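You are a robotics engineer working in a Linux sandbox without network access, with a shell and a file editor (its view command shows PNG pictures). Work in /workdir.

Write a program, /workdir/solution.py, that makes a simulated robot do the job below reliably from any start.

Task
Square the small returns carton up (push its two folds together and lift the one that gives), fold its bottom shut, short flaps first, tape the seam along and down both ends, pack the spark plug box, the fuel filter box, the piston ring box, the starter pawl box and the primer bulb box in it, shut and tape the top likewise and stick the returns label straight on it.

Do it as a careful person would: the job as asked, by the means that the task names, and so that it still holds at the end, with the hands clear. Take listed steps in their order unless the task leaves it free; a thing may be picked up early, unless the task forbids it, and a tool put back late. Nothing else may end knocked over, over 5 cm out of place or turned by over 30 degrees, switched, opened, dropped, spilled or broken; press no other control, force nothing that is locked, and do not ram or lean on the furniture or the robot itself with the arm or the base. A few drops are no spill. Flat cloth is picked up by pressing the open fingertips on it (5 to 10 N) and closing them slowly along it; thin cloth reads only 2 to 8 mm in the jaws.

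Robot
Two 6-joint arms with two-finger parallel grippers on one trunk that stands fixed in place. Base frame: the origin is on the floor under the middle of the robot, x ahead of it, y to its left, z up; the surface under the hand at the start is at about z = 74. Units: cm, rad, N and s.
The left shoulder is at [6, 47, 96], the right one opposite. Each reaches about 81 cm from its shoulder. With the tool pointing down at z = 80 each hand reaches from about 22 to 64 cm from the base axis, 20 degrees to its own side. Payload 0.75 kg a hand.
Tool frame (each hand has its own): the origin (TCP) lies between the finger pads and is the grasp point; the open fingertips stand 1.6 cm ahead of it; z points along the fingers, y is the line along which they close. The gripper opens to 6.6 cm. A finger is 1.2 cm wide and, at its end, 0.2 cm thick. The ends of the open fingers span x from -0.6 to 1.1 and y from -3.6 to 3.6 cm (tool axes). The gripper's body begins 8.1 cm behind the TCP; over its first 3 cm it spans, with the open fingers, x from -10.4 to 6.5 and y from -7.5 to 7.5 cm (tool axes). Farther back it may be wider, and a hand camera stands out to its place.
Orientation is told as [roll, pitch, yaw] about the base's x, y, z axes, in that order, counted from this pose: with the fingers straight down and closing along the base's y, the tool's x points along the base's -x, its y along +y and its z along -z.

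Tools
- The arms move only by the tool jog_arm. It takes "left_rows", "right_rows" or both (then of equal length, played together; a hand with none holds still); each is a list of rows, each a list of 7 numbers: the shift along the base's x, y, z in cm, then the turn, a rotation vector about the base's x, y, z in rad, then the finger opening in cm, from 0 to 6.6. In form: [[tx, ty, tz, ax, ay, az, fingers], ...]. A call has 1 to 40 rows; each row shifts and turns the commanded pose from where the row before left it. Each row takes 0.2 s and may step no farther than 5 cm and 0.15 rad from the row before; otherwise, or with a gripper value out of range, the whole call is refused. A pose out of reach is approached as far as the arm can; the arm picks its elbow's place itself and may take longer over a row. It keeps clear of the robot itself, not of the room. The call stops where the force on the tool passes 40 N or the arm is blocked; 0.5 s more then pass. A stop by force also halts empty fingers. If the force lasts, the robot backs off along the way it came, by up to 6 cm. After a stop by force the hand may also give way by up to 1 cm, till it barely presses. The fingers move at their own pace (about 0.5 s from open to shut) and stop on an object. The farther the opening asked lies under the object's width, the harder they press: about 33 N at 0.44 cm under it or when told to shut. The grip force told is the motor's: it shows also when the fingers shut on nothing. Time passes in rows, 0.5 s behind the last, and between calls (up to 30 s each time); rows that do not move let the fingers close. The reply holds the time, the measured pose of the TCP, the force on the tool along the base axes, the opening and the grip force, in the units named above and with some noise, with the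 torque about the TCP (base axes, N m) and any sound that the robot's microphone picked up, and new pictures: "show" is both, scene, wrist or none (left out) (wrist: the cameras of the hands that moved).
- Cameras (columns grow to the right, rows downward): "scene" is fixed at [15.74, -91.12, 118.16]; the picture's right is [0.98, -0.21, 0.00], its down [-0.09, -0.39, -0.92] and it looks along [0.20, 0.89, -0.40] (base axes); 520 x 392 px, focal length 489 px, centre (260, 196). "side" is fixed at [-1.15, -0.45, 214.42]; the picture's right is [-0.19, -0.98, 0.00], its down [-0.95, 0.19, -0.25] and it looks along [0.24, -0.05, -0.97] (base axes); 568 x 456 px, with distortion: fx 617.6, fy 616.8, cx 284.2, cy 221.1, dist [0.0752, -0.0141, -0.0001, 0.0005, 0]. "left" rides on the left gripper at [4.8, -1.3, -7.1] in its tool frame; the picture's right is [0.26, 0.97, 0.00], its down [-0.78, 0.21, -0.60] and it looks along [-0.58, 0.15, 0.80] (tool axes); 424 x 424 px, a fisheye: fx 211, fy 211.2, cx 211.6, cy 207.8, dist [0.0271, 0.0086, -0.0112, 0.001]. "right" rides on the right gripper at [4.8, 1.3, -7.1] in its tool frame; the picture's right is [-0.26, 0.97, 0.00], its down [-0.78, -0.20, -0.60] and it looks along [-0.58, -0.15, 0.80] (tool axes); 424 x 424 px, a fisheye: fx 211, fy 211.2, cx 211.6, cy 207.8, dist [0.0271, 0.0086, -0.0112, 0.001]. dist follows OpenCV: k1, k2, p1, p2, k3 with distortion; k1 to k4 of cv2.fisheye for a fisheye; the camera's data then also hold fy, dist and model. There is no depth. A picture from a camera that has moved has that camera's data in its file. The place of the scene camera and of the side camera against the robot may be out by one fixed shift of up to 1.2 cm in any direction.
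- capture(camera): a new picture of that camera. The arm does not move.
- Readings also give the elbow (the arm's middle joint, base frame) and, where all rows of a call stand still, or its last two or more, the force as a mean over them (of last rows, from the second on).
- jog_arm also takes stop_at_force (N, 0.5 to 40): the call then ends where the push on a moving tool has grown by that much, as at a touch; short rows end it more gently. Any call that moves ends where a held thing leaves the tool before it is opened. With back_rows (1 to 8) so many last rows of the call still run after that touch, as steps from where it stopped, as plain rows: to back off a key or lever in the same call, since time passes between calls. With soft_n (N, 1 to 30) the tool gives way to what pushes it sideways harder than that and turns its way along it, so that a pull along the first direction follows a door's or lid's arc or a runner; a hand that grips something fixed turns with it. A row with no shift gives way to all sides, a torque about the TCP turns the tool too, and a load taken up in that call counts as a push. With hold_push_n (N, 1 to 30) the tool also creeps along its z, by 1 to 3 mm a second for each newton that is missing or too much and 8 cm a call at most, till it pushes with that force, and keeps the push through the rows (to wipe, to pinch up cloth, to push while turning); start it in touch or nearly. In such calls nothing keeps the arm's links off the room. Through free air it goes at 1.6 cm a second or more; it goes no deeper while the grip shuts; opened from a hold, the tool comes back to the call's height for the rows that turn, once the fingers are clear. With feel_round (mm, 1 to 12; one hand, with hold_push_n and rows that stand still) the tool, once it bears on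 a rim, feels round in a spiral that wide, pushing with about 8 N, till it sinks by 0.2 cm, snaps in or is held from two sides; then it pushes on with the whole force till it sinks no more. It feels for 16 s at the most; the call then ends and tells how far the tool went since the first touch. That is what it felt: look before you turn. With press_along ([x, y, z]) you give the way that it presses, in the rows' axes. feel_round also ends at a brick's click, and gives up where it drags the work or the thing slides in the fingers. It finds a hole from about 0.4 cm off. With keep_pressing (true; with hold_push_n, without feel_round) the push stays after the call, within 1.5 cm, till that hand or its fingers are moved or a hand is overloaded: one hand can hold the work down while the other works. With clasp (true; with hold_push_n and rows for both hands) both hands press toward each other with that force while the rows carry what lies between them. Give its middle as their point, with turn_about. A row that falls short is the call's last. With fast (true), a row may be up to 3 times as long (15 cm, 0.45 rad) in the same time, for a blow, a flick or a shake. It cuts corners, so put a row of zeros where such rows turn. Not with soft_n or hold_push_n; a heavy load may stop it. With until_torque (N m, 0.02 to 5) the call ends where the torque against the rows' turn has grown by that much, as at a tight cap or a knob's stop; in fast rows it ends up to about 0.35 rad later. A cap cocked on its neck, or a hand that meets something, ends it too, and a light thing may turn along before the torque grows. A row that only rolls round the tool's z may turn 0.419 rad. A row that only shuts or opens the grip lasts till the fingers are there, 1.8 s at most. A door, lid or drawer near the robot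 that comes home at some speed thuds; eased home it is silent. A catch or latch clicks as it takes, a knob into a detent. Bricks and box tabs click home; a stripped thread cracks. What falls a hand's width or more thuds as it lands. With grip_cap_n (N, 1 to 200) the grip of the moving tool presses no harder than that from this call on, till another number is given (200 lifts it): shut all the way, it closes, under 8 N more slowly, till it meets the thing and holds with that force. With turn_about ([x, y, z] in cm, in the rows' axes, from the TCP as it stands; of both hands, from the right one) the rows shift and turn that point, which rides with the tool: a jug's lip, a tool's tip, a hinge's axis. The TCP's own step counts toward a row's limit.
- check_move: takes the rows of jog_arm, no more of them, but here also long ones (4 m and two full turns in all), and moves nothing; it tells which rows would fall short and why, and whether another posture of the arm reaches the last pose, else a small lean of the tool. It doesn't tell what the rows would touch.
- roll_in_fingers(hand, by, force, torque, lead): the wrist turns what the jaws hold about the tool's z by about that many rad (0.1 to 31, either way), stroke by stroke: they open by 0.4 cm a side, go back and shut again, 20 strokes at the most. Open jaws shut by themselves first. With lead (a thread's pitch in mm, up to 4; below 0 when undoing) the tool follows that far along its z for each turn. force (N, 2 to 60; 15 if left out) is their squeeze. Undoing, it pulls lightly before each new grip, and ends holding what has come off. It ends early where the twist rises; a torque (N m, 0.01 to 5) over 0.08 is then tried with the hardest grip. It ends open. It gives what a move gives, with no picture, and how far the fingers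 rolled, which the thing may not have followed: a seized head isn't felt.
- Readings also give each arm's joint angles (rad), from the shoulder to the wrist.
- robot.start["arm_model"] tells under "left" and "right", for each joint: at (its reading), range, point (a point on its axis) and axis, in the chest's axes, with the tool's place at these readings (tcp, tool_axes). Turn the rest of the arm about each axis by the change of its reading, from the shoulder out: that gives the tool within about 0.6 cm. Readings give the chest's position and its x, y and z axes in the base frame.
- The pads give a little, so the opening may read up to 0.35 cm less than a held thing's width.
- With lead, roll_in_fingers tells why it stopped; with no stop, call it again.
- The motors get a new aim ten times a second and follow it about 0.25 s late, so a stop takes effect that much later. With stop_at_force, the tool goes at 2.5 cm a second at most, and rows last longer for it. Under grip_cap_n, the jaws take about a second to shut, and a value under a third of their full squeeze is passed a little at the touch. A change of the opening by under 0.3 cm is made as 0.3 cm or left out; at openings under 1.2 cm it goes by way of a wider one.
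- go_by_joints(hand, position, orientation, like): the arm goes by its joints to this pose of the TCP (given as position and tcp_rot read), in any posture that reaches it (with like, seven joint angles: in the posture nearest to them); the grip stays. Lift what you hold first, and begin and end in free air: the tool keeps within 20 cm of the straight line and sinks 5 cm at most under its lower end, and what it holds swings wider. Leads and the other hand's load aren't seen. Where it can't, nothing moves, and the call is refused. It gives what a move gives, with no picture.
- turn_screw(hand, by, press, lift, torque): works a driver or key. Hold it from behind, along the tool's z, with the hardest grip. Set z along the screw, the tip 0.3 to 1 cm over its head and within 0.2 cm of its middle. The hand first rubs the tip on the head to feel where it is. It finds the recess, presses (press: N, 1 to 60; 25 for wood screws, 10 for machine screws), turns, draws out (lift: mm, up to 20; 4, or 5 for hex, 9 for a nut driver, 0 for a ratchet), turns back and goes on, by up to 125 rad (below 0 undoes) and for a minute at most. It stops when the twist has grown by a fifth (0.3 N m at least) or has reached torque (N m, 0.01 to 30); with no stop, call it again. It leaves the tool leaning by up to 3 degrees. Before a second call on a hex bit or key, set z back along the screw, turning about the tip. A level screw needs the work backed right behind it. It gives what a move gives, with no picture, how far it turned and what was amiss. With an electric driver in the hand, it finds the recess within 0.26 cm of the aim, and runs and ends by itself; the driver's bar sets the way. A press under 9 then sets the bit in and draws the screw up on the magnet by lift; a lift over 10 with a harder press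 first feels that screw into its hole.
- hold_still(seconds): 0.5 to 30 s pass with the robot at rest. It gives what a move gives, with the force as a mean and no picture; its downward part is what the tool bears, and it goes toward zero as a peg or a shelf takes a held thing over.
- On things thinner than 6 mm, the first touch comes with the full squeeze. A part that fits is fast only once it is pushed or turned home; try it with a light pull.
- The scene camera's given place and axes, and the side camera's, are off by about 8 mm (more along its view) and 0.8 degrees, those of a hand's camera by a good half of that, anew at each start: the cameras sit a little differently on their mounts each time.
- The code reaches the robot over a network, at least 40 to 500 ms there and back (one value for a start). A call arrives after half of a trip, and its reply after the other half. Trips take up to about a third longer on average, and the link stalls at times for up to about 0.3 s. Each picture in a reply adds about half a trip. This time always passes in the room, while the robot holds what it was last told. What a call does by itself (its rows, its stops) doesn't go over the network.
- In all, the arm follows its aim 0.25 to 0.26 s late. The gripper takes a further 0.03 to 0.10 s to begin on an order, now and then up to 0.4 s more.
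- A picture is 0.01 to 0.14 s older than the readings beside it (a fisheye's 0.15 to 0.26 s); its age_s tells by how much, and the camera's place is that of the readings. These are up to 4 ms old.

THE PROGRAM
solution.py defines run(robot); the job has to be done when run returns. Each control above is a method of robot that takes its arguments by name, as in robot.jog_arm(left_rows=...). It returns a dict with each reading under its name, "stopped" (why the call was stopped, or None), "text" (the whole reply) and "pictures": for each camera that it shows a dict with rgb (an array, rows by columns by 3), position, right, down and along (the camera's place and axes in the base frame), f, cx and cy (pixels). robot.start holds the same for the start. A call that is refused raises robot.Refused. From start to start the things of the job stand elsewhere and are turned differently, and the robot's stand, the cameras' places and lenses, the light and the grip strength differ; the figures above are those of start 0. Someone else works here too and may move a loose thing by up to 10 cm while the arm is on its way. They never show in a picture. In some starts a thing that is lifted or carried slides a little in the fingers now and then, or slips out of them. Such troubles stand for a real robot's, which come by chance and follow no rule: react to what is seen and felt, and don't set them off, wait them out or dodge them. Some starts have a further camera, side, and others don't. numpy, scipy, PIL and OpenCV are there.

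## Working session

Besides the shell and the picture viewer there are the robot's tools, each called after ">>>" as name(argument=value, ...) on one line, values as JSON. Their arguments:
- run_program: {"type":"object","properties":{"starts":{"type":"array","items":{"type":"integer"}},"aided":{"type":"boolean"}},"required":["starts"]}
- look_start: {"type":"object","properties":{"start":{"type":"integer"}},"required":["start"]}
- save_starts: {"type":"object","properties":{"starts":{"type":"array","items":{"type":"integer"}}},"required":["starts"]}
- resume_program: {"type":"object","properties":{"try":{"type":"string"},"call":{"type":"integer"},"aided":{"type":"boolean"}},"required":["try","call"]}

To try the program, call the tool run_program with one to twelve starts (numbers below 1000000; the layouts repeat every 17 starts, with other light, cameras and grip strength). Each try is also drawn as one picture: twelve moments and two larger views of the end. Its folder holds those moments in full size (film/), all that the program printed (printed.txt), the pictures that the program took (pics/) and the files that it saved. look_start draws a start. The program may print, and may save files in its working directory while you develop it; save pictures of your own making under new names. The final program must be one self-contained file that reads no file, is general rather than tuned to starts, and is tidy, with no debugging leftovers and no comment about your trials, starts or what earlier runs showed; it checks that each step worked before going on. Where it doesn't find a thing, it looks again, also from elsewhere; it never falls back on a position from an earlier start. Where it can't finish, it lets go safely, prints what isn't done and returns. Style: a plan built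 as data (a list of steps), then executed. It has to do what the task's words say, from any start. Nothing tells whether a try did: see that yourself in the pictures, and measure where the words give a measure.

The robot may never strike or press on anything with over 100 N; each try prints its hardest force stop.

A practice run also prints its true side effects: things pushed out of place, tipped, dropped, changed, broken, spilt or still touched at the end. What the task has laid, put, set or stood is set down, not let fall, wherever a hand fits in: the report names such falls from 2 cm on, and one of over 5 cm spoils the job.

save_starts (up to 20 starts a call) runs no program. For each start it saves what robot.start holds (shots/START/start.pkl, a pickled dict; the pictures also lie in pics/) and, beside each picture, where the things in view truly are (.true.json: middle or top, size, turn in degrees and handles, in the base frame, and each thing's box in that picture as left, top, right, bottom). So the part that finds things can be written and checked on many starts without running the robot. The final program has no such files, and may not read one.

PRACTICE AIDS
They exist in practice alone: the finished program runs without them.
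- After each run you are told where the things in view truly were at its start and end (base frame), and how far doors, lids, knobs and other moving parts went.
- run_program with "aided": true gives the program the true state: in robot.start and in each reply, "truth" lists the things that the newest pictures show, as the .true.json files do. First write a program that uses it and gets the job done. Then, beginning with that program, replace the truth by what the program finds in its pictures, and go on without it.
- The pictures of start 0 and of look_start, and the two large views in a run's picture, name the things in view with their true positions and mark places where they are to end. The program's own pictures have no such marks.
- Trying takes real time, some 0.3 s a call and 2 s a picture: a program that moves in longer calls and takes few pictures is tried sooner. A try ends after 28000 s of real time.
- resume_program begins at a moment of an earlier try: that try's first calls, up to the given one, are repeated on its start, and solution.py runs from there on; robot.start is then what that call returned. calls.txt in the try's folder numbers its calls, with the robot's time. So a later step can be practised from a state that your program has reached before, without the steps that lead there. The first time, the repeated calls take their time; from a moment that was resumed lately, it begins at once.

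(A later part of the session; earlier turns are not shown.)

```bash
cd /workdir && sed -n 1,330p src/e_steps.py
```

```text
# ---------------------------------------------------------------- squaring the carton up

STANDING = MAT + HINGE['long'] + FLAP  # the height of the carton's middle when it stands on its open flaps
UPRIGHT = MAT + RIM  # and when it stands on its shut bottom
SEAM = 122  # the way that the seam runs while both hands and the tape gun work on it
UPSIDE_DOWN = np.column_stack([EY, EX, -EZ])


class Job:
    """What the robot knows."""

    def __init__(self, robot):
        self.hands = Hands(robot, self.obstacles)
        self.eyes = Eyes(self.hands)
        self.carton = None
        self.gun_home = None
        self.gun_tilt = 0
        self.held = None

    @property
    def spot(self):
        """Where on the mat the carton is worked on: clear of the board behind it, and within reach."""
        x = self.eyes.mat[0]
        return vec(x - np.interp(x, (36, 48), (0.5, 5.5)), 2.5, 0)

    def obstacles(self):
        return self.eyes.obstacles() + (list(self.carton.panels().values()) if self.carton else [])

    def look(self, *walls):
        """Finds the standing carton anew, and the angles of these walls' upper flaps."""
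        self.carton = self.eyes.carton(self.carton, [(wall, self.carton.up) for wall in walls])
        return self.carton

    def parked(self, hand):
        """The hand stands back from the carton, with its camera on it."""
        z = leaning(heading(62 * SIDE[hand]), 45)
        return self.spot + 84 * EZ - 31 * z, tool(z, x=-EZ), OPEN

    def park(self, *hands):
        self.hands.swing(**{hand: self.parked(hand) for hand in hands or HANDS})


def get_ready(job):
    views = job.eyes.calibrate()
    for name in KINDS:
        job.eyes.find(name, views[-16 if name == 'flat carton' else -4:])
    job.gun_home = job.eyes.places['tape gun']


def on_short_wall(c, hand, along_wall, lean, press):
    """Open fingertips on a short wall, so far from its front edge, with the tool leaning toward its back edge."""
    middle, out, along, _ = c.wall(hand)
    x = out * sind(lean) - along * cosd(lean)
    return middle + out * (BOARD - press) + along * (along_wall - SHORT / 2) + 0.6 * x, tool(-out * cosd(lean) - along * sind(lean), x=x), OPEN


def askew(c, leans=(4, 4), press=0.3):
    """The hold in which the two hands work the walls against each other."""
    return {'left': on_short_wall(c, 'left', 3.5, leans[0], press), 'right': on_short_wall(c, 'right', 12.5, leans[1], press)}


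class Opening:
    """The hands' poses while the flat carton is pushed against the left fingertips, opened to an angle and shifted inward."""

    def __init__(self, place, higher=0.0):
        c = flat_carton(place)
        self.axes, self.higher, self.fold = c.R, higher, vec(*(c.p + ((LONG + SHORT) / 2 + 0.6) * c.seam)[:2], MAT)

    def carton(self, angle, shift=0):
        n = self.axes[:, 0]
        return Carton(self.fold - n * (shift + LONG / 2) + BOARD * EZ + SHORT / 2 * (EZ * sind(angle) - n * cosd(angle)), self.axes, angle)

    def at_folds(self, angle, radius, lift=0.0):
        n = self.axes[:, 0]
        left = tool(leaning(-n, np.interp(angle, (15, 50), (24, 35))), x=n)
        right = tool(leaning(n, np.interp(angle, (2, 30, 50), (35, 45, 60))), x=-n)
        wall, out = EZ * sind(angle) - n * cosd(angle), -n * sind(angle) - EZ * cosd(angle)
        edge = self.fold - LONG * n + BOARD * EZ + radius * wall + np.interp(angle, (20, 50), (-self.higher, BOARD)) * out
        return {'left': (self.fold + n * 0.6 * (left[:, 0] @ n) + EZ * (lift - 0.15 - 0.6 * left[2, 0]), left, OPEN),
                'right': (edge + 0.6 * right[:, 0] + EZ * lift, right, OPEN)}

    def on_walls(self, angle, shift, left_at, right_at, left_tilt, right_tilt, press=0.2):
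        c = self.carton(angle, shift)
        return {'left': on_short_wall(c, 'left', left_at, angle - left_tilt, press),
                'right': on_short_wall(c, 'right', right_at, 180 - angle - right_tilt, press)}

    def on_right_wall(self, angle, radii):
        middle, _, along, _ = self.carton(angle).wall('right')
        return np.array([middle + (radius - SHORT / 2) * along + aside * self.axes[:, 2] for radius in radii for aside in (-7, -4, 0, 4, 7)])

    def lifting(self):
        return [self.at_folds(*row) for row in ((2, 14.2), (8, 14.1), (15, 14.0), (25, 13.9), (40, 14.0), (50, 14.3))]

    def raising(self):
        return [self.on_walls(*row) for row in ((50, 0, 1, 14.8, 38, 60), (50, 0.5, 3.5, 14.8, 42, 62), (58, 3, 3.5, 14.8, 46, 66), (68, 5.5, 3.5, 14.8, 50, 72),
                                                (80, 7.5, 3.5, 14.8, 55, 85), (90, 8.5, 3.5, 12.5, 60, 85), (100, 8.5, 3.5, 12.5, 64, 76, 0.3))]

    def room(self, solids):
        poses = [self.at_folds(2, 16.6)] + self.lifting() + self.raising()
        points = np.vstack([p + hand_points(grip) @ R.T for pose in poses for p, R, grip in pose.values()])
        return min(solid.distance(points).min() for solid in solids)


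def slide_carton(job):
    """Both hands press on the flat carton and slide it to a place on the mat where they have room beside its folds."""
    H, eyes = job.hands, job.eyes
    middle, solids = vec(max(job.spot[0], eyes.mat[0] - 3), eyes.mat[1] - 1.5, 0), eyes.solids(but=['flat carton'])
    merit = lambda place: min(Opening(place).room(solids), 1.5) - 0.12 * norm((place - middle)[:2])
    goal = max((middle + (x, y, 0) for x in (-1.5, 0, 1.5, 3) for y in range(-3, 5)), key=merit)

    def on_top(place, height):
        p, n = vec(*place[:2], MAT + 1 + height), heading(place[2] + 90)
        return {hand: (p - SIDE[hand] * 11 * n, tool(leaning(SIDE[hand] * n, 25), x=-SIDE[hand] * n), OPEN) for hand in HANDS}

    for attempt in range(5):
        job.park()
        eyes.still_there('flat carton')
        place = eyes.places['flat carton']
        if norm((place - goal)[:2]) < 3 and abs(place[2]) < 4 + attempt and merit(place) > merit(goal) - 0.4 - 0.3 * attempt:
            return
        H.swing(**on_top(place, 8))
        H.move(**on_top(place, 1))
        H.move(**on_top(place, -0.5 - 0.2 * attempt), step=0.6, wait=2)
        H.move(**on_top(goal, -0.5 - 0.2 * attempt), step=0.7, turn=0.03, wait=1)
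        H.move(**on_top(goal, 8))
        eyes.places['flat carton'] = goal
    raise Failed('the flat carton does not slide')


def push_folds(job):
    """The left fingertips stop one fold while the right ones push and lift the other, till the carton lies open."""
    H, eyes, higher = job.hands, job.eyes, 0.0
    for _ in range(6):
        slide_carton(job)
        opening = Opening(eyes.places['flat carton'], higher)
        H.swing(**opening.at_folds(2, 16.6, 6))
        H.settle(**opening.at_folds(2, 16.6, 1.4))
        H.move(**opening.at_folds(2, 16.6), step=0.5)
        H.follow(opening.lifting()[:1], step=0.4, wait=1)
        H.follow(opening.lifting()[1:5], step=0.8, wait=1)
        wall, beneath = eyes.redness('right', opening.on_right_wall(40, (3, 4, 5, 6)), opening.on_right_wall(0, (7, 9, 11)))
        if wall > beneath + 0.27:
            break
        higher += 0.15 if beneath < -0.2 else -0.12  # the fingertips went under the fold, or over it
        H.follow(opening.lifting()[3::-1] + [opening.at_folds(2, 17), opening.at_folds(2, 17, 6)], step=0.8)
    else:
        raise Failed('the flat carton does not open')
    del eyes.places['flat carton']
    job.carton = opening.carton(100, 8.5)
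    H.follow(opening.lifting()[5:] + opening.raising(), step=0.8, wait=1)


def standing(middle, angle, tip=90):
    """The carton with its short walls facing the two hands, tipped so far from lying to standing bottom up."""
    return Carton(middle, rot(EY, tip - 90) @ rot(EZ, 90 - angle) @ UPSIDE_DOWN, angle)


def stand_up(job):
    """Lifts the open carton between the hands and stands it on its top flaps."""
    H, c = job.hands, job.carton
    spot = job.spot + (STANDING + 0.1) * EZ
    high = spot + 5 * EZ
    H.follow([askew(Carton(c.p + 3 * EZ, c.R, 100), (36, 4)), askew(standing(high, 100, 0))], step=1.0, turn=0.06, wait=1)
    H.follow([askew(standing(high, 100, tip)) for tip in range(15, 91, 15)] + [askew(standing(spot, 100))], step=1.0, turn=0.08, wait=1)
    H.move(**askew(standing(spot, 100), press=-5), step=0.8)
    H.shift(**{hand: -3 * SIDE[hand] * EY + 16 * EZ for hand in HANDS})
    job.park()
    job.carton = standing(spot, 70)
    job.look()


def astride_folds(c, off):
    """The open fingers astride the two upright folds, with one fingertip on each of a fold's walls."""
    poses, width = {}, 5.2
    for hand in HANDS:
        middle, out, short, _ = c.wall(hand)
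        long, short = SIDE[hand] * c.seam, -SIDE[hand] * short
        fold = middle - short * SHORT / 2 - (long + short) * BOARD / sind(c.angle)
        most = azimuth(shoulder(hand) - fold) - 7 if hand == 'left' else 133
        way = SIDE[hand] * heading(np.clip(azimuth(c.seam) + c.angle / 2 + np.interp(c.angle, (60, 135), (0, -9)), 100, most))
        R = tool(leaning(way, 72), x=EZ)
        a, b = np.linalg.lstsq(np.column_stack([long, -short]), R[:, 1] * (width + 0.1), rcond=None)[0]
        poses[hand] = *within_reach(hand, fold + (abs(a) * long + abs(b) * short) / 2 - (off + 0.2) * way + 2.0 * EZ, R), width
    return poses


def square_up(job):
    """Pushes the two folds together well past square and holds them, so that the carton springs back to square."""
    H, spot = job.hands, job.spot + STANDING * EZ

    def skewed(angle, share=1.0):
        seam = 106 - azimuth(vec(LONG + SHORT * cosd(angle), SHORT * sind(angle), 0))
        seam = azimuth(c.seam) + (seam - azimuth(c.seam)) * share
        return Carton(c.p + (spot - c.p) * share, rot(EZ, seam - 90) @ UPSIDE_DOWN, angle)

    for press in (0.4, 0.8, 1.2):
        c = job.carton
        H.swing(**{hand: (*within_reach(hand, p + 3 * EZ - 4 * SIDE[hand] * EY, R), grip) for hand, (p, R, grip) in astride_folds(c, 5).items()})
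        H.settle(**astride_folds(c, 5), tolerance=0.4)
        H.move(**astride_folds(c, 0), step=1.2)
        H.follow([astride_folds(skewed(c.angle + (135 - c.angle) * t, min(1, 1.6 * t)), -press) for t in np.linspace(0.1, 1, 10)], step=0.8, wait=1)
        H.call('hold_still', seconds=30)
        H.follow([astride_folds(skewed(angle), 0) for angle in (125, 115, 105, 95, 88)] + [astride_folds(skewed(88), 5)], step=0.8)
        H.shift(**{hand: 5 * EZ - 5 * SIDE[hand] * EY - 2 * EX for hand in HANDS})
        job.park()
        job.carton = skewed(95)
        if job.look().angle > 84:
            return
    raise Failed('the carton does not stay square')


# ---------------------------------------------------------------- carrying the carton

def posed(c, middle, turn=0.0, roll=0.0):
    """The carton moved to this middle, turned so far on the spot and rolled so far about the base's y."""
    moved = copy.deepcopy(c)
    moved.p, moved.R = middle, rot(EY, roll) @ rot(EZ, turn) @ c.R
    return moved


def by_walls(c, walls, press):
    """Shut fingertips on the middles of two opposite walls."""
    poses = {}
    for hand, wall in zip(HANDS, walls):
        middle, out, _, _ = c.wall(wall)
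        way = SIDE[hand] * heading(90 + 0.28 * wrap(azimuth(out) - 90, 180))
        R = tool(leaning(way, 55), x=-EZ)
        poses[hand] = *within_reach(hand, middle + out * (BOARD - press + 0.6 * abs(R[:, 0] @ out) + 0.2 * abs(R[:, 1] @ out)) + 2.5 * EZ, R), 0
    return poses


def turn_carton(job, seam, half_round=False):
    """Slides the carton round between two fingertips, a quarter turn at a time, till it stands on its spot with its seam this way."""
    H = job.hands
    left = wrap(seam - azimuth(job.carton.seam), 180) - 180 * half_round
    for attempt in range(7):
        c = job.carton
        if abs(left) < 3 + attempt and norm((c.p - job.spot)[:2]) < 1.5 + 0.3 * attempt:
            job.carton = c.facing(seam)
            return
        options = []
        for pair in (('left', 'right'), ('front', 'back')):
            walls = sorted(pair, key=lambda wall: -c.wall(wall)[1][1])
            line = azimuth(c.wall(walls[0])[1])
            turn = np.clip(line + left, 38, 138) - line
            options.append((abs(left - turn) + 0.1 * abs(line - 90) + 1000 * (not 34 < line < 142), turn, walls))
        _, turn, walls = min(options)
        goal = job.spot + c.p[2] * EZ
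        path = [posed(c, c.p + (goal - c.p) * t + 0.2 * EZ, turn * t) for t in np.linspace(0, 1, 10)]
        end = posed(c, goal, turn)
        H.swing(**{hand: (*within_reach(hand, p + 9 * EZ, R), 0) for hand, (p, R, _) in by_walls(c, walls, -4).items()})
        H.settle(**by_walls(c, walls, -2))
        H.move(**by_walls(c, walls, 0.5), step=0.6, wait=1)
        H.follow([by_walls(k, walls, 0.5) for k in path + [end]], step=1.0, wait=1)
        H.move(**by_walls(end, walls, -3), step=0.8)
        H.move(**{hand: within_reach(hand, p + 9 * EZ, R) for hand, (p, R, _) in by_walls(end, walls, -4).items()})
        job.park()
        job.carton = end
        left -= turn + wrap(azimuth(job.look().seam) - azimuth(c.seam) - turn)
    raise Failed('the carton does not turn')


def clasp(c, press, pitch=0.0):
    """Fingertips one above the other on each short wall, the tools square to them but pitched down so far."""
    poses = {}
    for hand in HANDS:
        middle, out, along, _ = c.wall(hand)
        R = rot(np.cross(out, EZ), pitch) @ tool(-out, x=-along)
        poses[hand] = middle + out * (BOARD - press + 1.75 * sind(pitch)) + 2.0 * c.R[:, 2], R, 3.5
    return poses


def turn_over(job):
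    """Lifts the carton, rolls it over about its seam and sets it down on its taped bottom."""
    H, c = job.hands, job.carton
    turn, high = 90 - azimuth(c.seam), job.spot + (STANDING + 4.5) * EZ
    H.swing(**{hand: (p + 12 * EZ, R, grip) for hand, (p, R, grip) in clasp(c, -5, 12).items()})
    H.settle(**clasp(c, -2.5, 12))
    H.move(**clasp(c, 0.7, 12), step=0.6, wait=1)
    path = [posed(c, c.p + 2 * EZ)] + [posed(c, high, turn, roll) for roll in range(0, 181, 15)] + [posed(c, job.spot + (UPRIGHT + 5) * EZ, turn, 180)]
    down = posed(c, job.spot + (UPRIGHT - 0.1) * EZ, turn, 180)
    H.follow([clasp(k, 0.7) for k in path] + [clasp(posed(down, down.p + 2 * EZ), 0.7, 18), clasp(down, 0.7, 26)], step=1.0, turn=0.07, wait=1)
    H.move(**clasp(down, -3, 26), step=0.7)
    H.shift(**{hand: -3 * SIDE[hand] * EY + 16 * EZ for hand in HANDS})
    job.park()
    job.carton = down
    job.look()


# ---------------------------------------------------------------- the flaps

def fold_short_flaps(job):
    """Folds both short flaps well past shut and holds them there, so that they stay shut."""
    H = job.hands

    def on_flaps(angle, off=0.0):
        poses = {}
        for hand in HANDS:
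            (hinge, way, normal), (_, out, along, _) = c.flap(hand, c.up, angle), c.wall(hand)
            away = along * np.sign(along @ c.across)
            R = tool(leaning(-out, np.interp(angle, (0, 60, 90, 150), (35, 22, 22, 2))) + 0.15 * away, x=-away)
            poses[hand] = *within_reach(hand, hinge + way * 3.7 + normal * (0.35 + off) + away * 1.5, R), 0
        return poses

    for goal in (158, 162, 166):
        c = job.carton
        start = min(c.flaps[hand, c.up] for hand in HANDS)
        H.swing(**{hand: (*within_reach(hand, p + 7 * EZ, R), 0) for hand, (p, R, _) in on_flaps(start, 2.5).items()})
        H.settle(**on_flaps(start, 2.5))
        H.follow([on_flaps(angle) for angle in np.linspace(start, goal, 16)], step=1.0, wait=1)
        H.call('hold_still', seconds=30)
        H.follow([on_flaps(angle) for angle in np.linspace(goal, 60, 6)], step=1.5)
        H.move(**{hand: within_reach(hand, H[hand].aim[0] + 8 * EZ, H[hand].aim[1]) for hand in HANDS})
        job.park()
        c.flaps.update({(hand, c.up): 90 for hand in HANDS})
        c = job.look(*HANDS)
        if min(c.flaps[hand, c.up] for hand in HANDS) > 87:
            return
    raise Failed('the short flaps do not stay shut')


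def on_long_flaps(c, angle, off, tilt, inside=False):
    """Shut fingers on the outside, or the inside, of both long flaps."""
    poses = {}
    for hand in HANDS:
        wall = c.long_wall(hand)
        (hinge, way, normal), out = c.flap(wall, c.up, angle), c.wall(wall)[1]
        R = tool(leaning(-out, tilt), x=-out if inside else out)
        side = -1 if inside else 1
        poses[hand] = *within_reach(hand, hinge + way * (5.8 if inside else 5.2) + side * normal * (BOARD / 2 + off + 0.6 * abs(R[:, 0] @ normal)), R), 0
```

```bash
cd /workdir && sed -n 331,700p src/e_steps.py; cat src/f_plan.py
```

```text
    return poses


def fold_long_flaps(job):
    """Folds both long flaps down on the short ones; they spring back about half way."""
    H = job.hands
    for goal in (92, 97, 102):
        c = job.carton
        walls = [c.long_wall(hand) for hand in HANDS]
        start = min(c.flaps[wall, c.up] for wall in walls)
        tilt = lambda angle: np.interp(angle, (-30, 0, 90), (62, 48, 40))
        H.swing(**{hand: (*within_reach(hand, p + 6 * EZ, R), 0) for hand, (p, R, _) in on_long_flaps(c, start, 4, tilt(start)).items()})
        H.settle(**on_long_flaps(c, start, 1.5, tilt(start)))
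        H.follow([on_long_flaps(c, angle, 0, tilt(angle)) for angle in np.linspace(start, goal, 12)], step=1.0, wait=1)
        H.call('hold_still', seconds=30)
        H.follow([on_long_flaps(c, angle, 0, tilt(angle)) for angle in np.linspace(goal, 25, 5)], step=1.5)
        H.move(**{hand: within_reach(hand, H[hand].aim[0] + 6 * EZ, H[hand].aim[1]) for hand in HANDS})
        job.park()
        c.flaps.update({(wall, c.up): 52 for wall in walls})
        c = job.look(*walls)
        if min(c.flaps[wall, c.up] for wall in walls) > 42:
            return
    raise Failed('the long flaps do not fold')


def spread_flaps(job):
    """Bends the long top flaps outward, to make room for a hand in the carton."""
    H, c = job.hands, job.carton
    H.swing(**{hand: (*within_reach(hand, p + 6 * EZ, R), 0) for hand, (p, R, _) in on_long_flaps(c, 0, 3, 22, True).items()})
    H.settle(**on_long_flaps(c, 0, 3, 22, True))
    H.follow([on_long_flaps(c, angle, 0, 22, True) for angle in np.linspace(0, -60, 7)], step=1.0, wait=1)
    H.follow([on_long_flaps(c, angle, 0.5, 22, True) for angle in (-35, -10)], step=1.5)
    H.move(**{hand: within_reach(hand, H[hand].aim[0] + 8 * EZ, H[hand].aim[1]) for hand in HANDS})
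    job.park()
    c.flaps.update({(c.long_wall(hand), 1): -28 for hand in HANDS})
    job.look('front', 'back')


# ---------------------------------------------------------------- taping

GUN_HELD = (ROLLER - GUN_GRASP) * vec(1, -1, -1), np.diag([1.0, -1, -1])  # the roller's place and the gun's axes in the hand


def gun_axes(travel, lean):
    """The gun nose down, its handle leaning so far the way that it travels."""
    nose, side = -EZ * cosd(lean) - travel * sind(lean), EZ * sind(lean) - travel * cosd(lean)
    return np.column_stack([nose, side, np.cross(nose, side)])


def holding(job, roller, axes):
    """The right hand's pose that puts the gun's roller at this place."""
    p, R = job.held
    return roller - axes @ R.T @ p, axes @ R.T


def rearing(job, place, share):
    """The gun on its way from lying at a place to standing on its nose, which rests on the table all the while."""
    p, G = lying(place, TABLE + GUN_HALF)
    rim = p + G @ (ROLLER - GUN_HALF * EZ)
    rim = rim - share * max(0, rim[0] - 66) * EX
    G = between((rim, rot(G[:, 0], job.gun_tilt) @ G), (rim, gun_axes(heading(165), 40)), share)[1]
    return holding(job, vec(rim[0], rim[1], TABLE + ROLLER_RADIUS * norm(G[:2, 2])) + GUN_HALF * G[:, 2], G)


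def gun_aloft(job, place):
    p, G = lying(place, TABLE + GUN_HALF)
    nose = p + G @ ROLLER
    return holding(job, vec(min(nose[0] - 8, 58), nose[1] + 2, 84), gun_axes(heading(150), 5))


def check_gun(job):
    """Measures how the gun now lies in the hand."""
    job.held = job.eyes.held_gun(job.held, job.carton.panels())


def show_gun(job):
    job.hands.settle(right=holding(job, vec(50, -24, 94), gun_axes(heading(125), -10)), step=2.5, turn=0.08, tolerance=0.3)
    check_gun(job)


def take_gun(job):
    """Takes the gun by its handle, with the wrist bent back as the taping needs it, and rears it up on its nose to lift it."""
    H, places = job.hands, job.eyes.places

    def grasp():
        job.held = GUN_HELD
        for job.gun_tilt in range(25):
            at, R = rearing(job, places['tape gun'], 0)
            if all(-2.98 < inverse('right', at - back * R[:, 2], R, bent=True)[0][3] - H['right'].offset[3] < 0 for back in (0, 6, 14)):
                return at, R
        raise Failed('the tape gun lies out of reach')

    for _ in range(4):
        at, R = grasp()
        H.swing(right=(at - 14 * R[:, 2], R, OPEN), bent=True)
        if job.eyes.still_there('tape gun', 'right'):
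            break
    at, R = grasp()
    H.settle(right=(at - 6 * R[:, 2], R, 4.2))
    H.settle(right=(at - 0.6 * R[:, 2],), step=1.5)
    H.move(right=(at,), wait=1)
    H.move(right=(at, R, 0), wait=4)
    place = places.pop('tape gun')
    H['right'].load = GUN_MASS / 2, job.held[0] * 0.45
    H.move(right=[rearing(job, place, share) for share in np.linspace(0.1, 1, 10)], step=1.5, turn=0.06, wait=1)
    H['right'].load = GUN_MASS, job.held[0] * 0.45
    H.move(right=gun_aloft(job, place), step=2, turn=0.06)
    show_gun(job)


def return_gun(job):
    H, home = job.hands, job.gun_home
    show_gun(job)
    H.settle(right=gun_aloft(job, home), step=2.5, turn=0.08, tolerance=0.3)
    p, R = rearing(job, home, 1)
    H.move(right=(p + 2 * EZ, R), step=2, turn=0.06)
    H.move(right=(p, R), step=0.6)
    H['right'].load = GUN_MASS / 2, job.held[0] * 0.45
    H.move(right=[rearing(job, home, share) for share in np.linspace(0.9, 0, 10)], step=1.5, turn=0.06, wait=1)
    H['right'].load = EMPTY
    H.move(right=(None, None, 5.0), wait=3)
    H.move(right=(H['right'].aim[0] - 14 * H['right'].aim[1][:, 2], None, 5.0), wait=1)
    job.eyes.places['tape gun'] = home
    job.eyes.still_there('tape gun', 'right')
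    job.park('right')
    job.look()


def hold_seam(job):
    """The left fingertips press both long flaps shut, toward the seam's near end."""
    H, c = job.hands, job.carton
    R = tool(leaning(-c.seam, 35), x=c.seam)
    at = c.top + 8.3 * c.seam + 0.25 * EZ
    H.swing(left=(at + 9 * EZ, R, OPEN))
    H.settle(left=(at + 6.5 * EZ,))
    H.move(left=(at - 2.2 * EZ,), step=0.8, wait=1)


class Roller:
    """Steers the gun's roller in the seam's plane: s along the seam from its middle, h above the carton's top."""

    def __init__(self, job):
        self.job, self.hands, self.top, self.seam, self.across = job, job.hands, job.carton.top, job.carton.seam, job.carton.across
        self.snug = job.hands['right'].opening
        self.aside = 0.0

    def pose(self, s, h, lean):
        return holding(self.job, self.top + s * self.seam + h * EZ + self.aside * self.across, gun_axes(self.seam, lean))

    def where(self):
        p, R = self.hands['right'].pose
        d = p + R @ self.job.held[0] - self.top
        return vec(d @ self.seam, d[2], d @ self.across)

    def go(self, *points, step=0.5):
        self.hands.move(right=[self.pose(*point) for point in points], step=step, turn=0.05, wait=1)
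        return self.where()

    def steer(self, *points):
        """A move in touch, after which the aim is shifted against the roller's drift from the seam."""
        s, h, off = self.go(*points)
        self.aside = np.clip(self.aside - 0.7 * off, -2, 2)
        return vec(s, h)

    def press(self, face, way, lean, bends, slide=vec(0, 0)):
        """Presses the roller on a face, with the arm giving way by more and more cm, until the tape is heard to stick; tells the aim that does it."""
        aim, bend, depth = face, 0, 0
        self.hands.heard('rip')
        for k, wanted in enumerate(bends):
            depth += wanted - bend
            aim = face + depth * way + k * slide
            bend = (aim - self.steer((*aim, lean))) @ way
            if self.hands.heard('rip') or self.hands['right'].opening > self.snug + 0.04:
                break
        return aim


def tape_seam(job):
    """Rolls the tape up the far end and along the seam to beyond its middle, and cuts it off."""
    H, roller = job.hands, Roller(job)
    end, r = LONG / 2 + BOARD, ROLLER_RADIUS
    H.settle(right=roller.pose(-end - 5, 6, -15), step=2, turn=0.06, tolerance=0.3)
    check_gun(job)
    H.move(right=roller.pose(-end - 6, 0, -40), step=2, turn=0.06)
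    H.settle(right=roller.pose(-end - 3, -3.6, -57), step=1.5, turn=0.06, tolerance=0.3)
    roller.aside = -0.5
    for h in (-4.4, -2.4, -0.5):
        roller.go((-end - r - 0.8, h + 0.6, -57))
        s, h = roller.press(vec(-end - r, h), vec(1, 0), -57, (1.1, 1.4, 1.7, 2.0), vec(0, -0.1))
        roller.go((-end - r - 0.8, h, -57))
    roller.aside = -0.5
    roller.go((-end - r - 0.5, 2, -50), (-end + 0.6, 2.4, -8))
    check_gun(job)
    roller.go((-end + 0.6, 2.2, -8))
    s, h = roller.press(vec(-end + 0.6, r), vec(0, -1), -8, (1.4, 1.8, 2.2))
    h -= 0.9
    for s in (-8, -4, 2.2):
        roller.steer((s, h, -7))
    H.move(right=[roller.pose(2.2, 4, -6), roller.pose(-9, 6, -8)], step=1.0, turn=0.06)
    H.shift(left=5 * EZ, step=1.0)
    job.park('left')
    job.carton.flaps.update({(wall, job.carton.up): 90 for wall in WALLS})


# ---------------------------------------------------------------- packing

# For each box: its place along the seam, and across it from the carton's middle.
SLOTS = {'spark plug box': (1.9, -2.6), 'fuel filter box': (-3.5, -3.2), 'piston ring box': (-5.4, 4.2), 'starter pawl box': (5.2, 3.8),
         'primer bulb box': (-0.1, 4.9)}


def on_box(job, name, turn, tilt, roll):
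    """The hand's pose on a box. The fingers lean along the box, turned so far, so that the cameras will clear the carton."""
    size = BOXES[name]
    p, axes = lying(job.eyes.places[name] + turn * EZ, TABLE + size[2])
    way, depth = axes[:, 0], min(1.6, size[2] - 0.6 - 3 * abs(sind(roll)))
    return p - depth * EZ + way * max(0, 4.2 - abs(SLOTS[name][1])) * 0.7, rot(way, roll) @ tool(leaning(way, tilt), x=-way)


def best_grasp(job, name):
    """How a box is best taken: the turn, tilt and roll of the hand, the bend of its wrist and its opening."""
    hand, size = hand_for(job.eyes.places[name]), BOXES[name]
    others, options = job.eyes.solids(but=[name]) + job.eyes.obstacles()[:1] + list(job.carton.panels().values()), []
    for side, skew, tilt, roll, bent in itertools.product(range(0, 360, 90 if size[0] < 1.1 * size[1] else 180), (0, -9, 9), (24, 18, 30), (0, -8, 8), (False, True)):
        at, R = on_box(job, name, side + skew, tilt, roll)
        qs, margins = zip(*(job.hands[hand].joints_for(at + up, R, bent=bent) for up in (0, 4 * EZ, 9 * EZ, -11 * R[:, 2])))
        readings = np.array(qs) - job.hands[hand].offset
        ease = min(*margins, (readings - LOW).min(), (HIGH - readings).min(), np.abs(readings[:, 4]).min() - 0.2, 1.3 - np.abs(np.diff(qs, axis=0)).max(), 0.12)
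        for spare in (2.0, 1.3) * int(ease > -0.1):
            wide = min(OPEN, size[0 if side % 180 else 1] + spare)
            room = min(clearance(hand, qs, hand_points(wide), others).min(), 1.2)
            odd = abs(skew) / 25 + abs(tilt - 24) / 40 + abs(roll) / 20 + 0.3 * bent - spare / 4
            options.append((12 * ease + room + min(room, 0.4) - odd, (side + skew, tilt, roll), bent, wide))
    if not options:
        raise Failed('the %s lies out of reach' % name)
    return hand, *max(options)[1:]


def pack_box(job, name):
    H, c, size = job.hands, job.carton, BOXES[name]
    for _ in range(4):
        hand, grasp, bent, wide = best_grasp(job, name)
        at, R = on_box(job, name, *grasp)
        H.swing(**{hand: (*within_reach(hand, at - 11 * R[:, 2], R), OPEN)}, bent=bent)
        if job.eyes.still_there(name, hand):
            break
    (at, R), tilt = on_box(job, name, *grasp), grasp[1]
    H.settle(**{hand: (at + 3.5 * EZ, R, wide)})
    H.settle(**{hand: (at, R)}, step=1.2)
    H.move(**{hand: (at, R, 0)}, wait=4)
    box = KINDS[name].shape(job.eyes.places.pop(name))['box']
    inside, H[hand].cargo = R.T @ (box.p - at), (box.corners() - at) @ R
    H.move(**{hand: within_reach(hand, at + 9 * EZ, R)})
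    s, t = SLOTS[name]
    far = np.sign(t) * c.across
    R = rot(c.across, 3.3 * s) @ tool(leaning(far, tilt), x=-far)
    rest = vec(*c.p[:2], MAT + 2 * BOARD + size[2] / 2 + abs(sind(3.3 * s)) * size[1] / 2 + 0.3) + s * c.seam + t * c.across
    at = rest - R @ inside
    over = at + 3.5 * EZ - 1.0 * R[:, 2]
    H.swing(**{hand: within_reach(hand, over - 17 * R[:, 2], R)})
    H.settle(**{hand: within_reach(hand, over - 8 * R[:, 2], R)})
    H.move(**{hand: [(over, R), (at, R)]}, step=1.2, wait=1)
    H.move(**{hand: (at, R, min(OPEN, size[1] + 0.9))}, wait=3)
    H[hand].cargo = np.zeros((0, 3))
    H.move(**{hand: [within_reach(hand, over - k * R[:, 2], R) for k in (0, 8, 17)]}, step=2, wait=1)
    job.eyes.views(hand)
    job.park(hand)
    job.look()


# ---------------------------------------------------------------- the label

def take_label(job):
    """Pinches the end of the label that stands out from the feeder, and peels it off upward."""
    H = job.hands

    def pinch():
        p, axes = lying(job.eyes.places['label'], FEEDER_TOP)
        way = axes[:, 0]
        return p - LABEL[0] / 2 * way, way, tool(leaning(way, 65), x=np.cross(way, EZ))

    for _ in range(4):
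        end, way, R = pinch()
        H.swing(left=(end - 7 * R[:, 2] + 3 * EZ, R, OPEN), bent=True)
        if job.eyes.still_there('label', 'left'):
            break
    end, way, R = pinch()
    H.settle(left=(end - 2 * way, R, 2.5))
    H.settle(left=(end + PINCH * way,), step=1.0, tolerance=0.1)
    H.move(left=(None, None, 0), wait=4)
    H.move(left=(end + PINCH * way + 5 * EZ,), step=0.7, wait=1)
    H.move(left=(end + PINCH * way + 12 * EZ,), step=1.0, wait=1)
    H['left'].cargo = np.array([R.T @ ((LABEL[0] - PINCH) * way - 6 * EZ) + side * LABEL[1] / 2 * EX for side in (-1, 1)])
    job.eyes.views('left')


def stick_label(job):
    """Lays the label lengthwise on the near half of the top, and presses it down from its free end on."""
    H, c = job.hands, job.look()
    way = -c.seam
    middle = c.top - 3.4 * c.across
    at, R = middle - (LABEL[0] / 2 - PINCH) * way, tool(leaning(way, 80), x=np.cross(way, EZ))
    S = tool(leaning(-way, 25), x=way)

    def dab(s):
        p = middle + s * way + 0.25 * EZ
        return [(p + 1.5 * EZ, S, 4.5), (p - 0.8 * EZ,)]

    H.swing(left=(at + 9 * EZ + way, R), bent=True)
    H.swing(right=(middle + 8 * EZ + 9 * way - 4 * c.across, tool(leaning(heading(75), 30), x=-EZ), OPEN))
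    H.settle(left=(at + 5.8 * EZ + way, R))
    job.eyes.views()
    H.move(left=[(at + 4.3 * EZ + way,), (at + 3 * EZ + 0.5 * way,), (at + 1.8 * EZ + 0.2 * way,)], step=0.5, wait=1)
    job.eyes.views()
    H.settle(right=(middle + 4.3 * way + 2.75 * EZ, S, 4.5))
    H.move(right=dab(4.3), step=0.6, wait=1)
    H.move(right=[(H['right'].aim[0] + 2.3 * EZ,)] + dab(2), step=0.6, wait=1)
    H.move(left=(at + 2.6 * EZ + 0.2 * way, R, 1.6), wait=3)
    H.move(left=(at + 2.6 * EZ - 4 * way,), step=0.4, wait=1)
    H['left'].cargo = np.zeros((0, 3))
    H.shift(left=6 * EZ - 2 * way)
    job.park('left')
    for s in (0.2, -1.6, -3.3, -4.9):
        H.move(right=[(H['right'].aim[0] + 2.3 * EZ,)] + dab(s), step=0.6, wait=1)
    H.shift(right=7 * EZ)
    job.park('right')
    job.eyes.views()


# ---------------------------------------------------------------- the plan

PLAN = [
    ('get ready', get_ready),
    ('open', push_folds),
    ('stand', stand_up),
    ('square', square_up),
    ('short1', fold_short_flaps),
    ('swing', turn_carton, SEAM),
    ('long1', fold_long_flaps),
    ('gun1', take_gun),
    ('hold1', hold_seam),
    ('tape1', tape_seam),
    ('back1', return_gun),
    ('round1', turn_carton, SEAM, True),
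    ('gun1b', take_gun),
    ('hold1b', hold_seam),
    ('tape1b', tape_seam),
    ('back1b', return_gun),
    ('straight', turn_carton, 90),
    ('over', turn_over),
    ('swing2', turn_carton, SEAM),
    ('spread', spread_flaps),
    *((name, pack_box, name) for name in SLOTS),
    ('short2', fold_short_flaps),
    ('long2', fold_long_flaps),
    ('gun2', take_gun),
    ('hold2', hold_seam),
    ('tape2', tape_seam),
    ('back2', return_gun),
    ('round2', turn_carton, SEAM, True),
    ('gun2b', take_gun),
    ('hold2b', hold_seam),
    ('tape2b', tape_seam),
    ('back2b', return_gun),
    ('label1', take_label),
    ('label2', stick_label),
]
```

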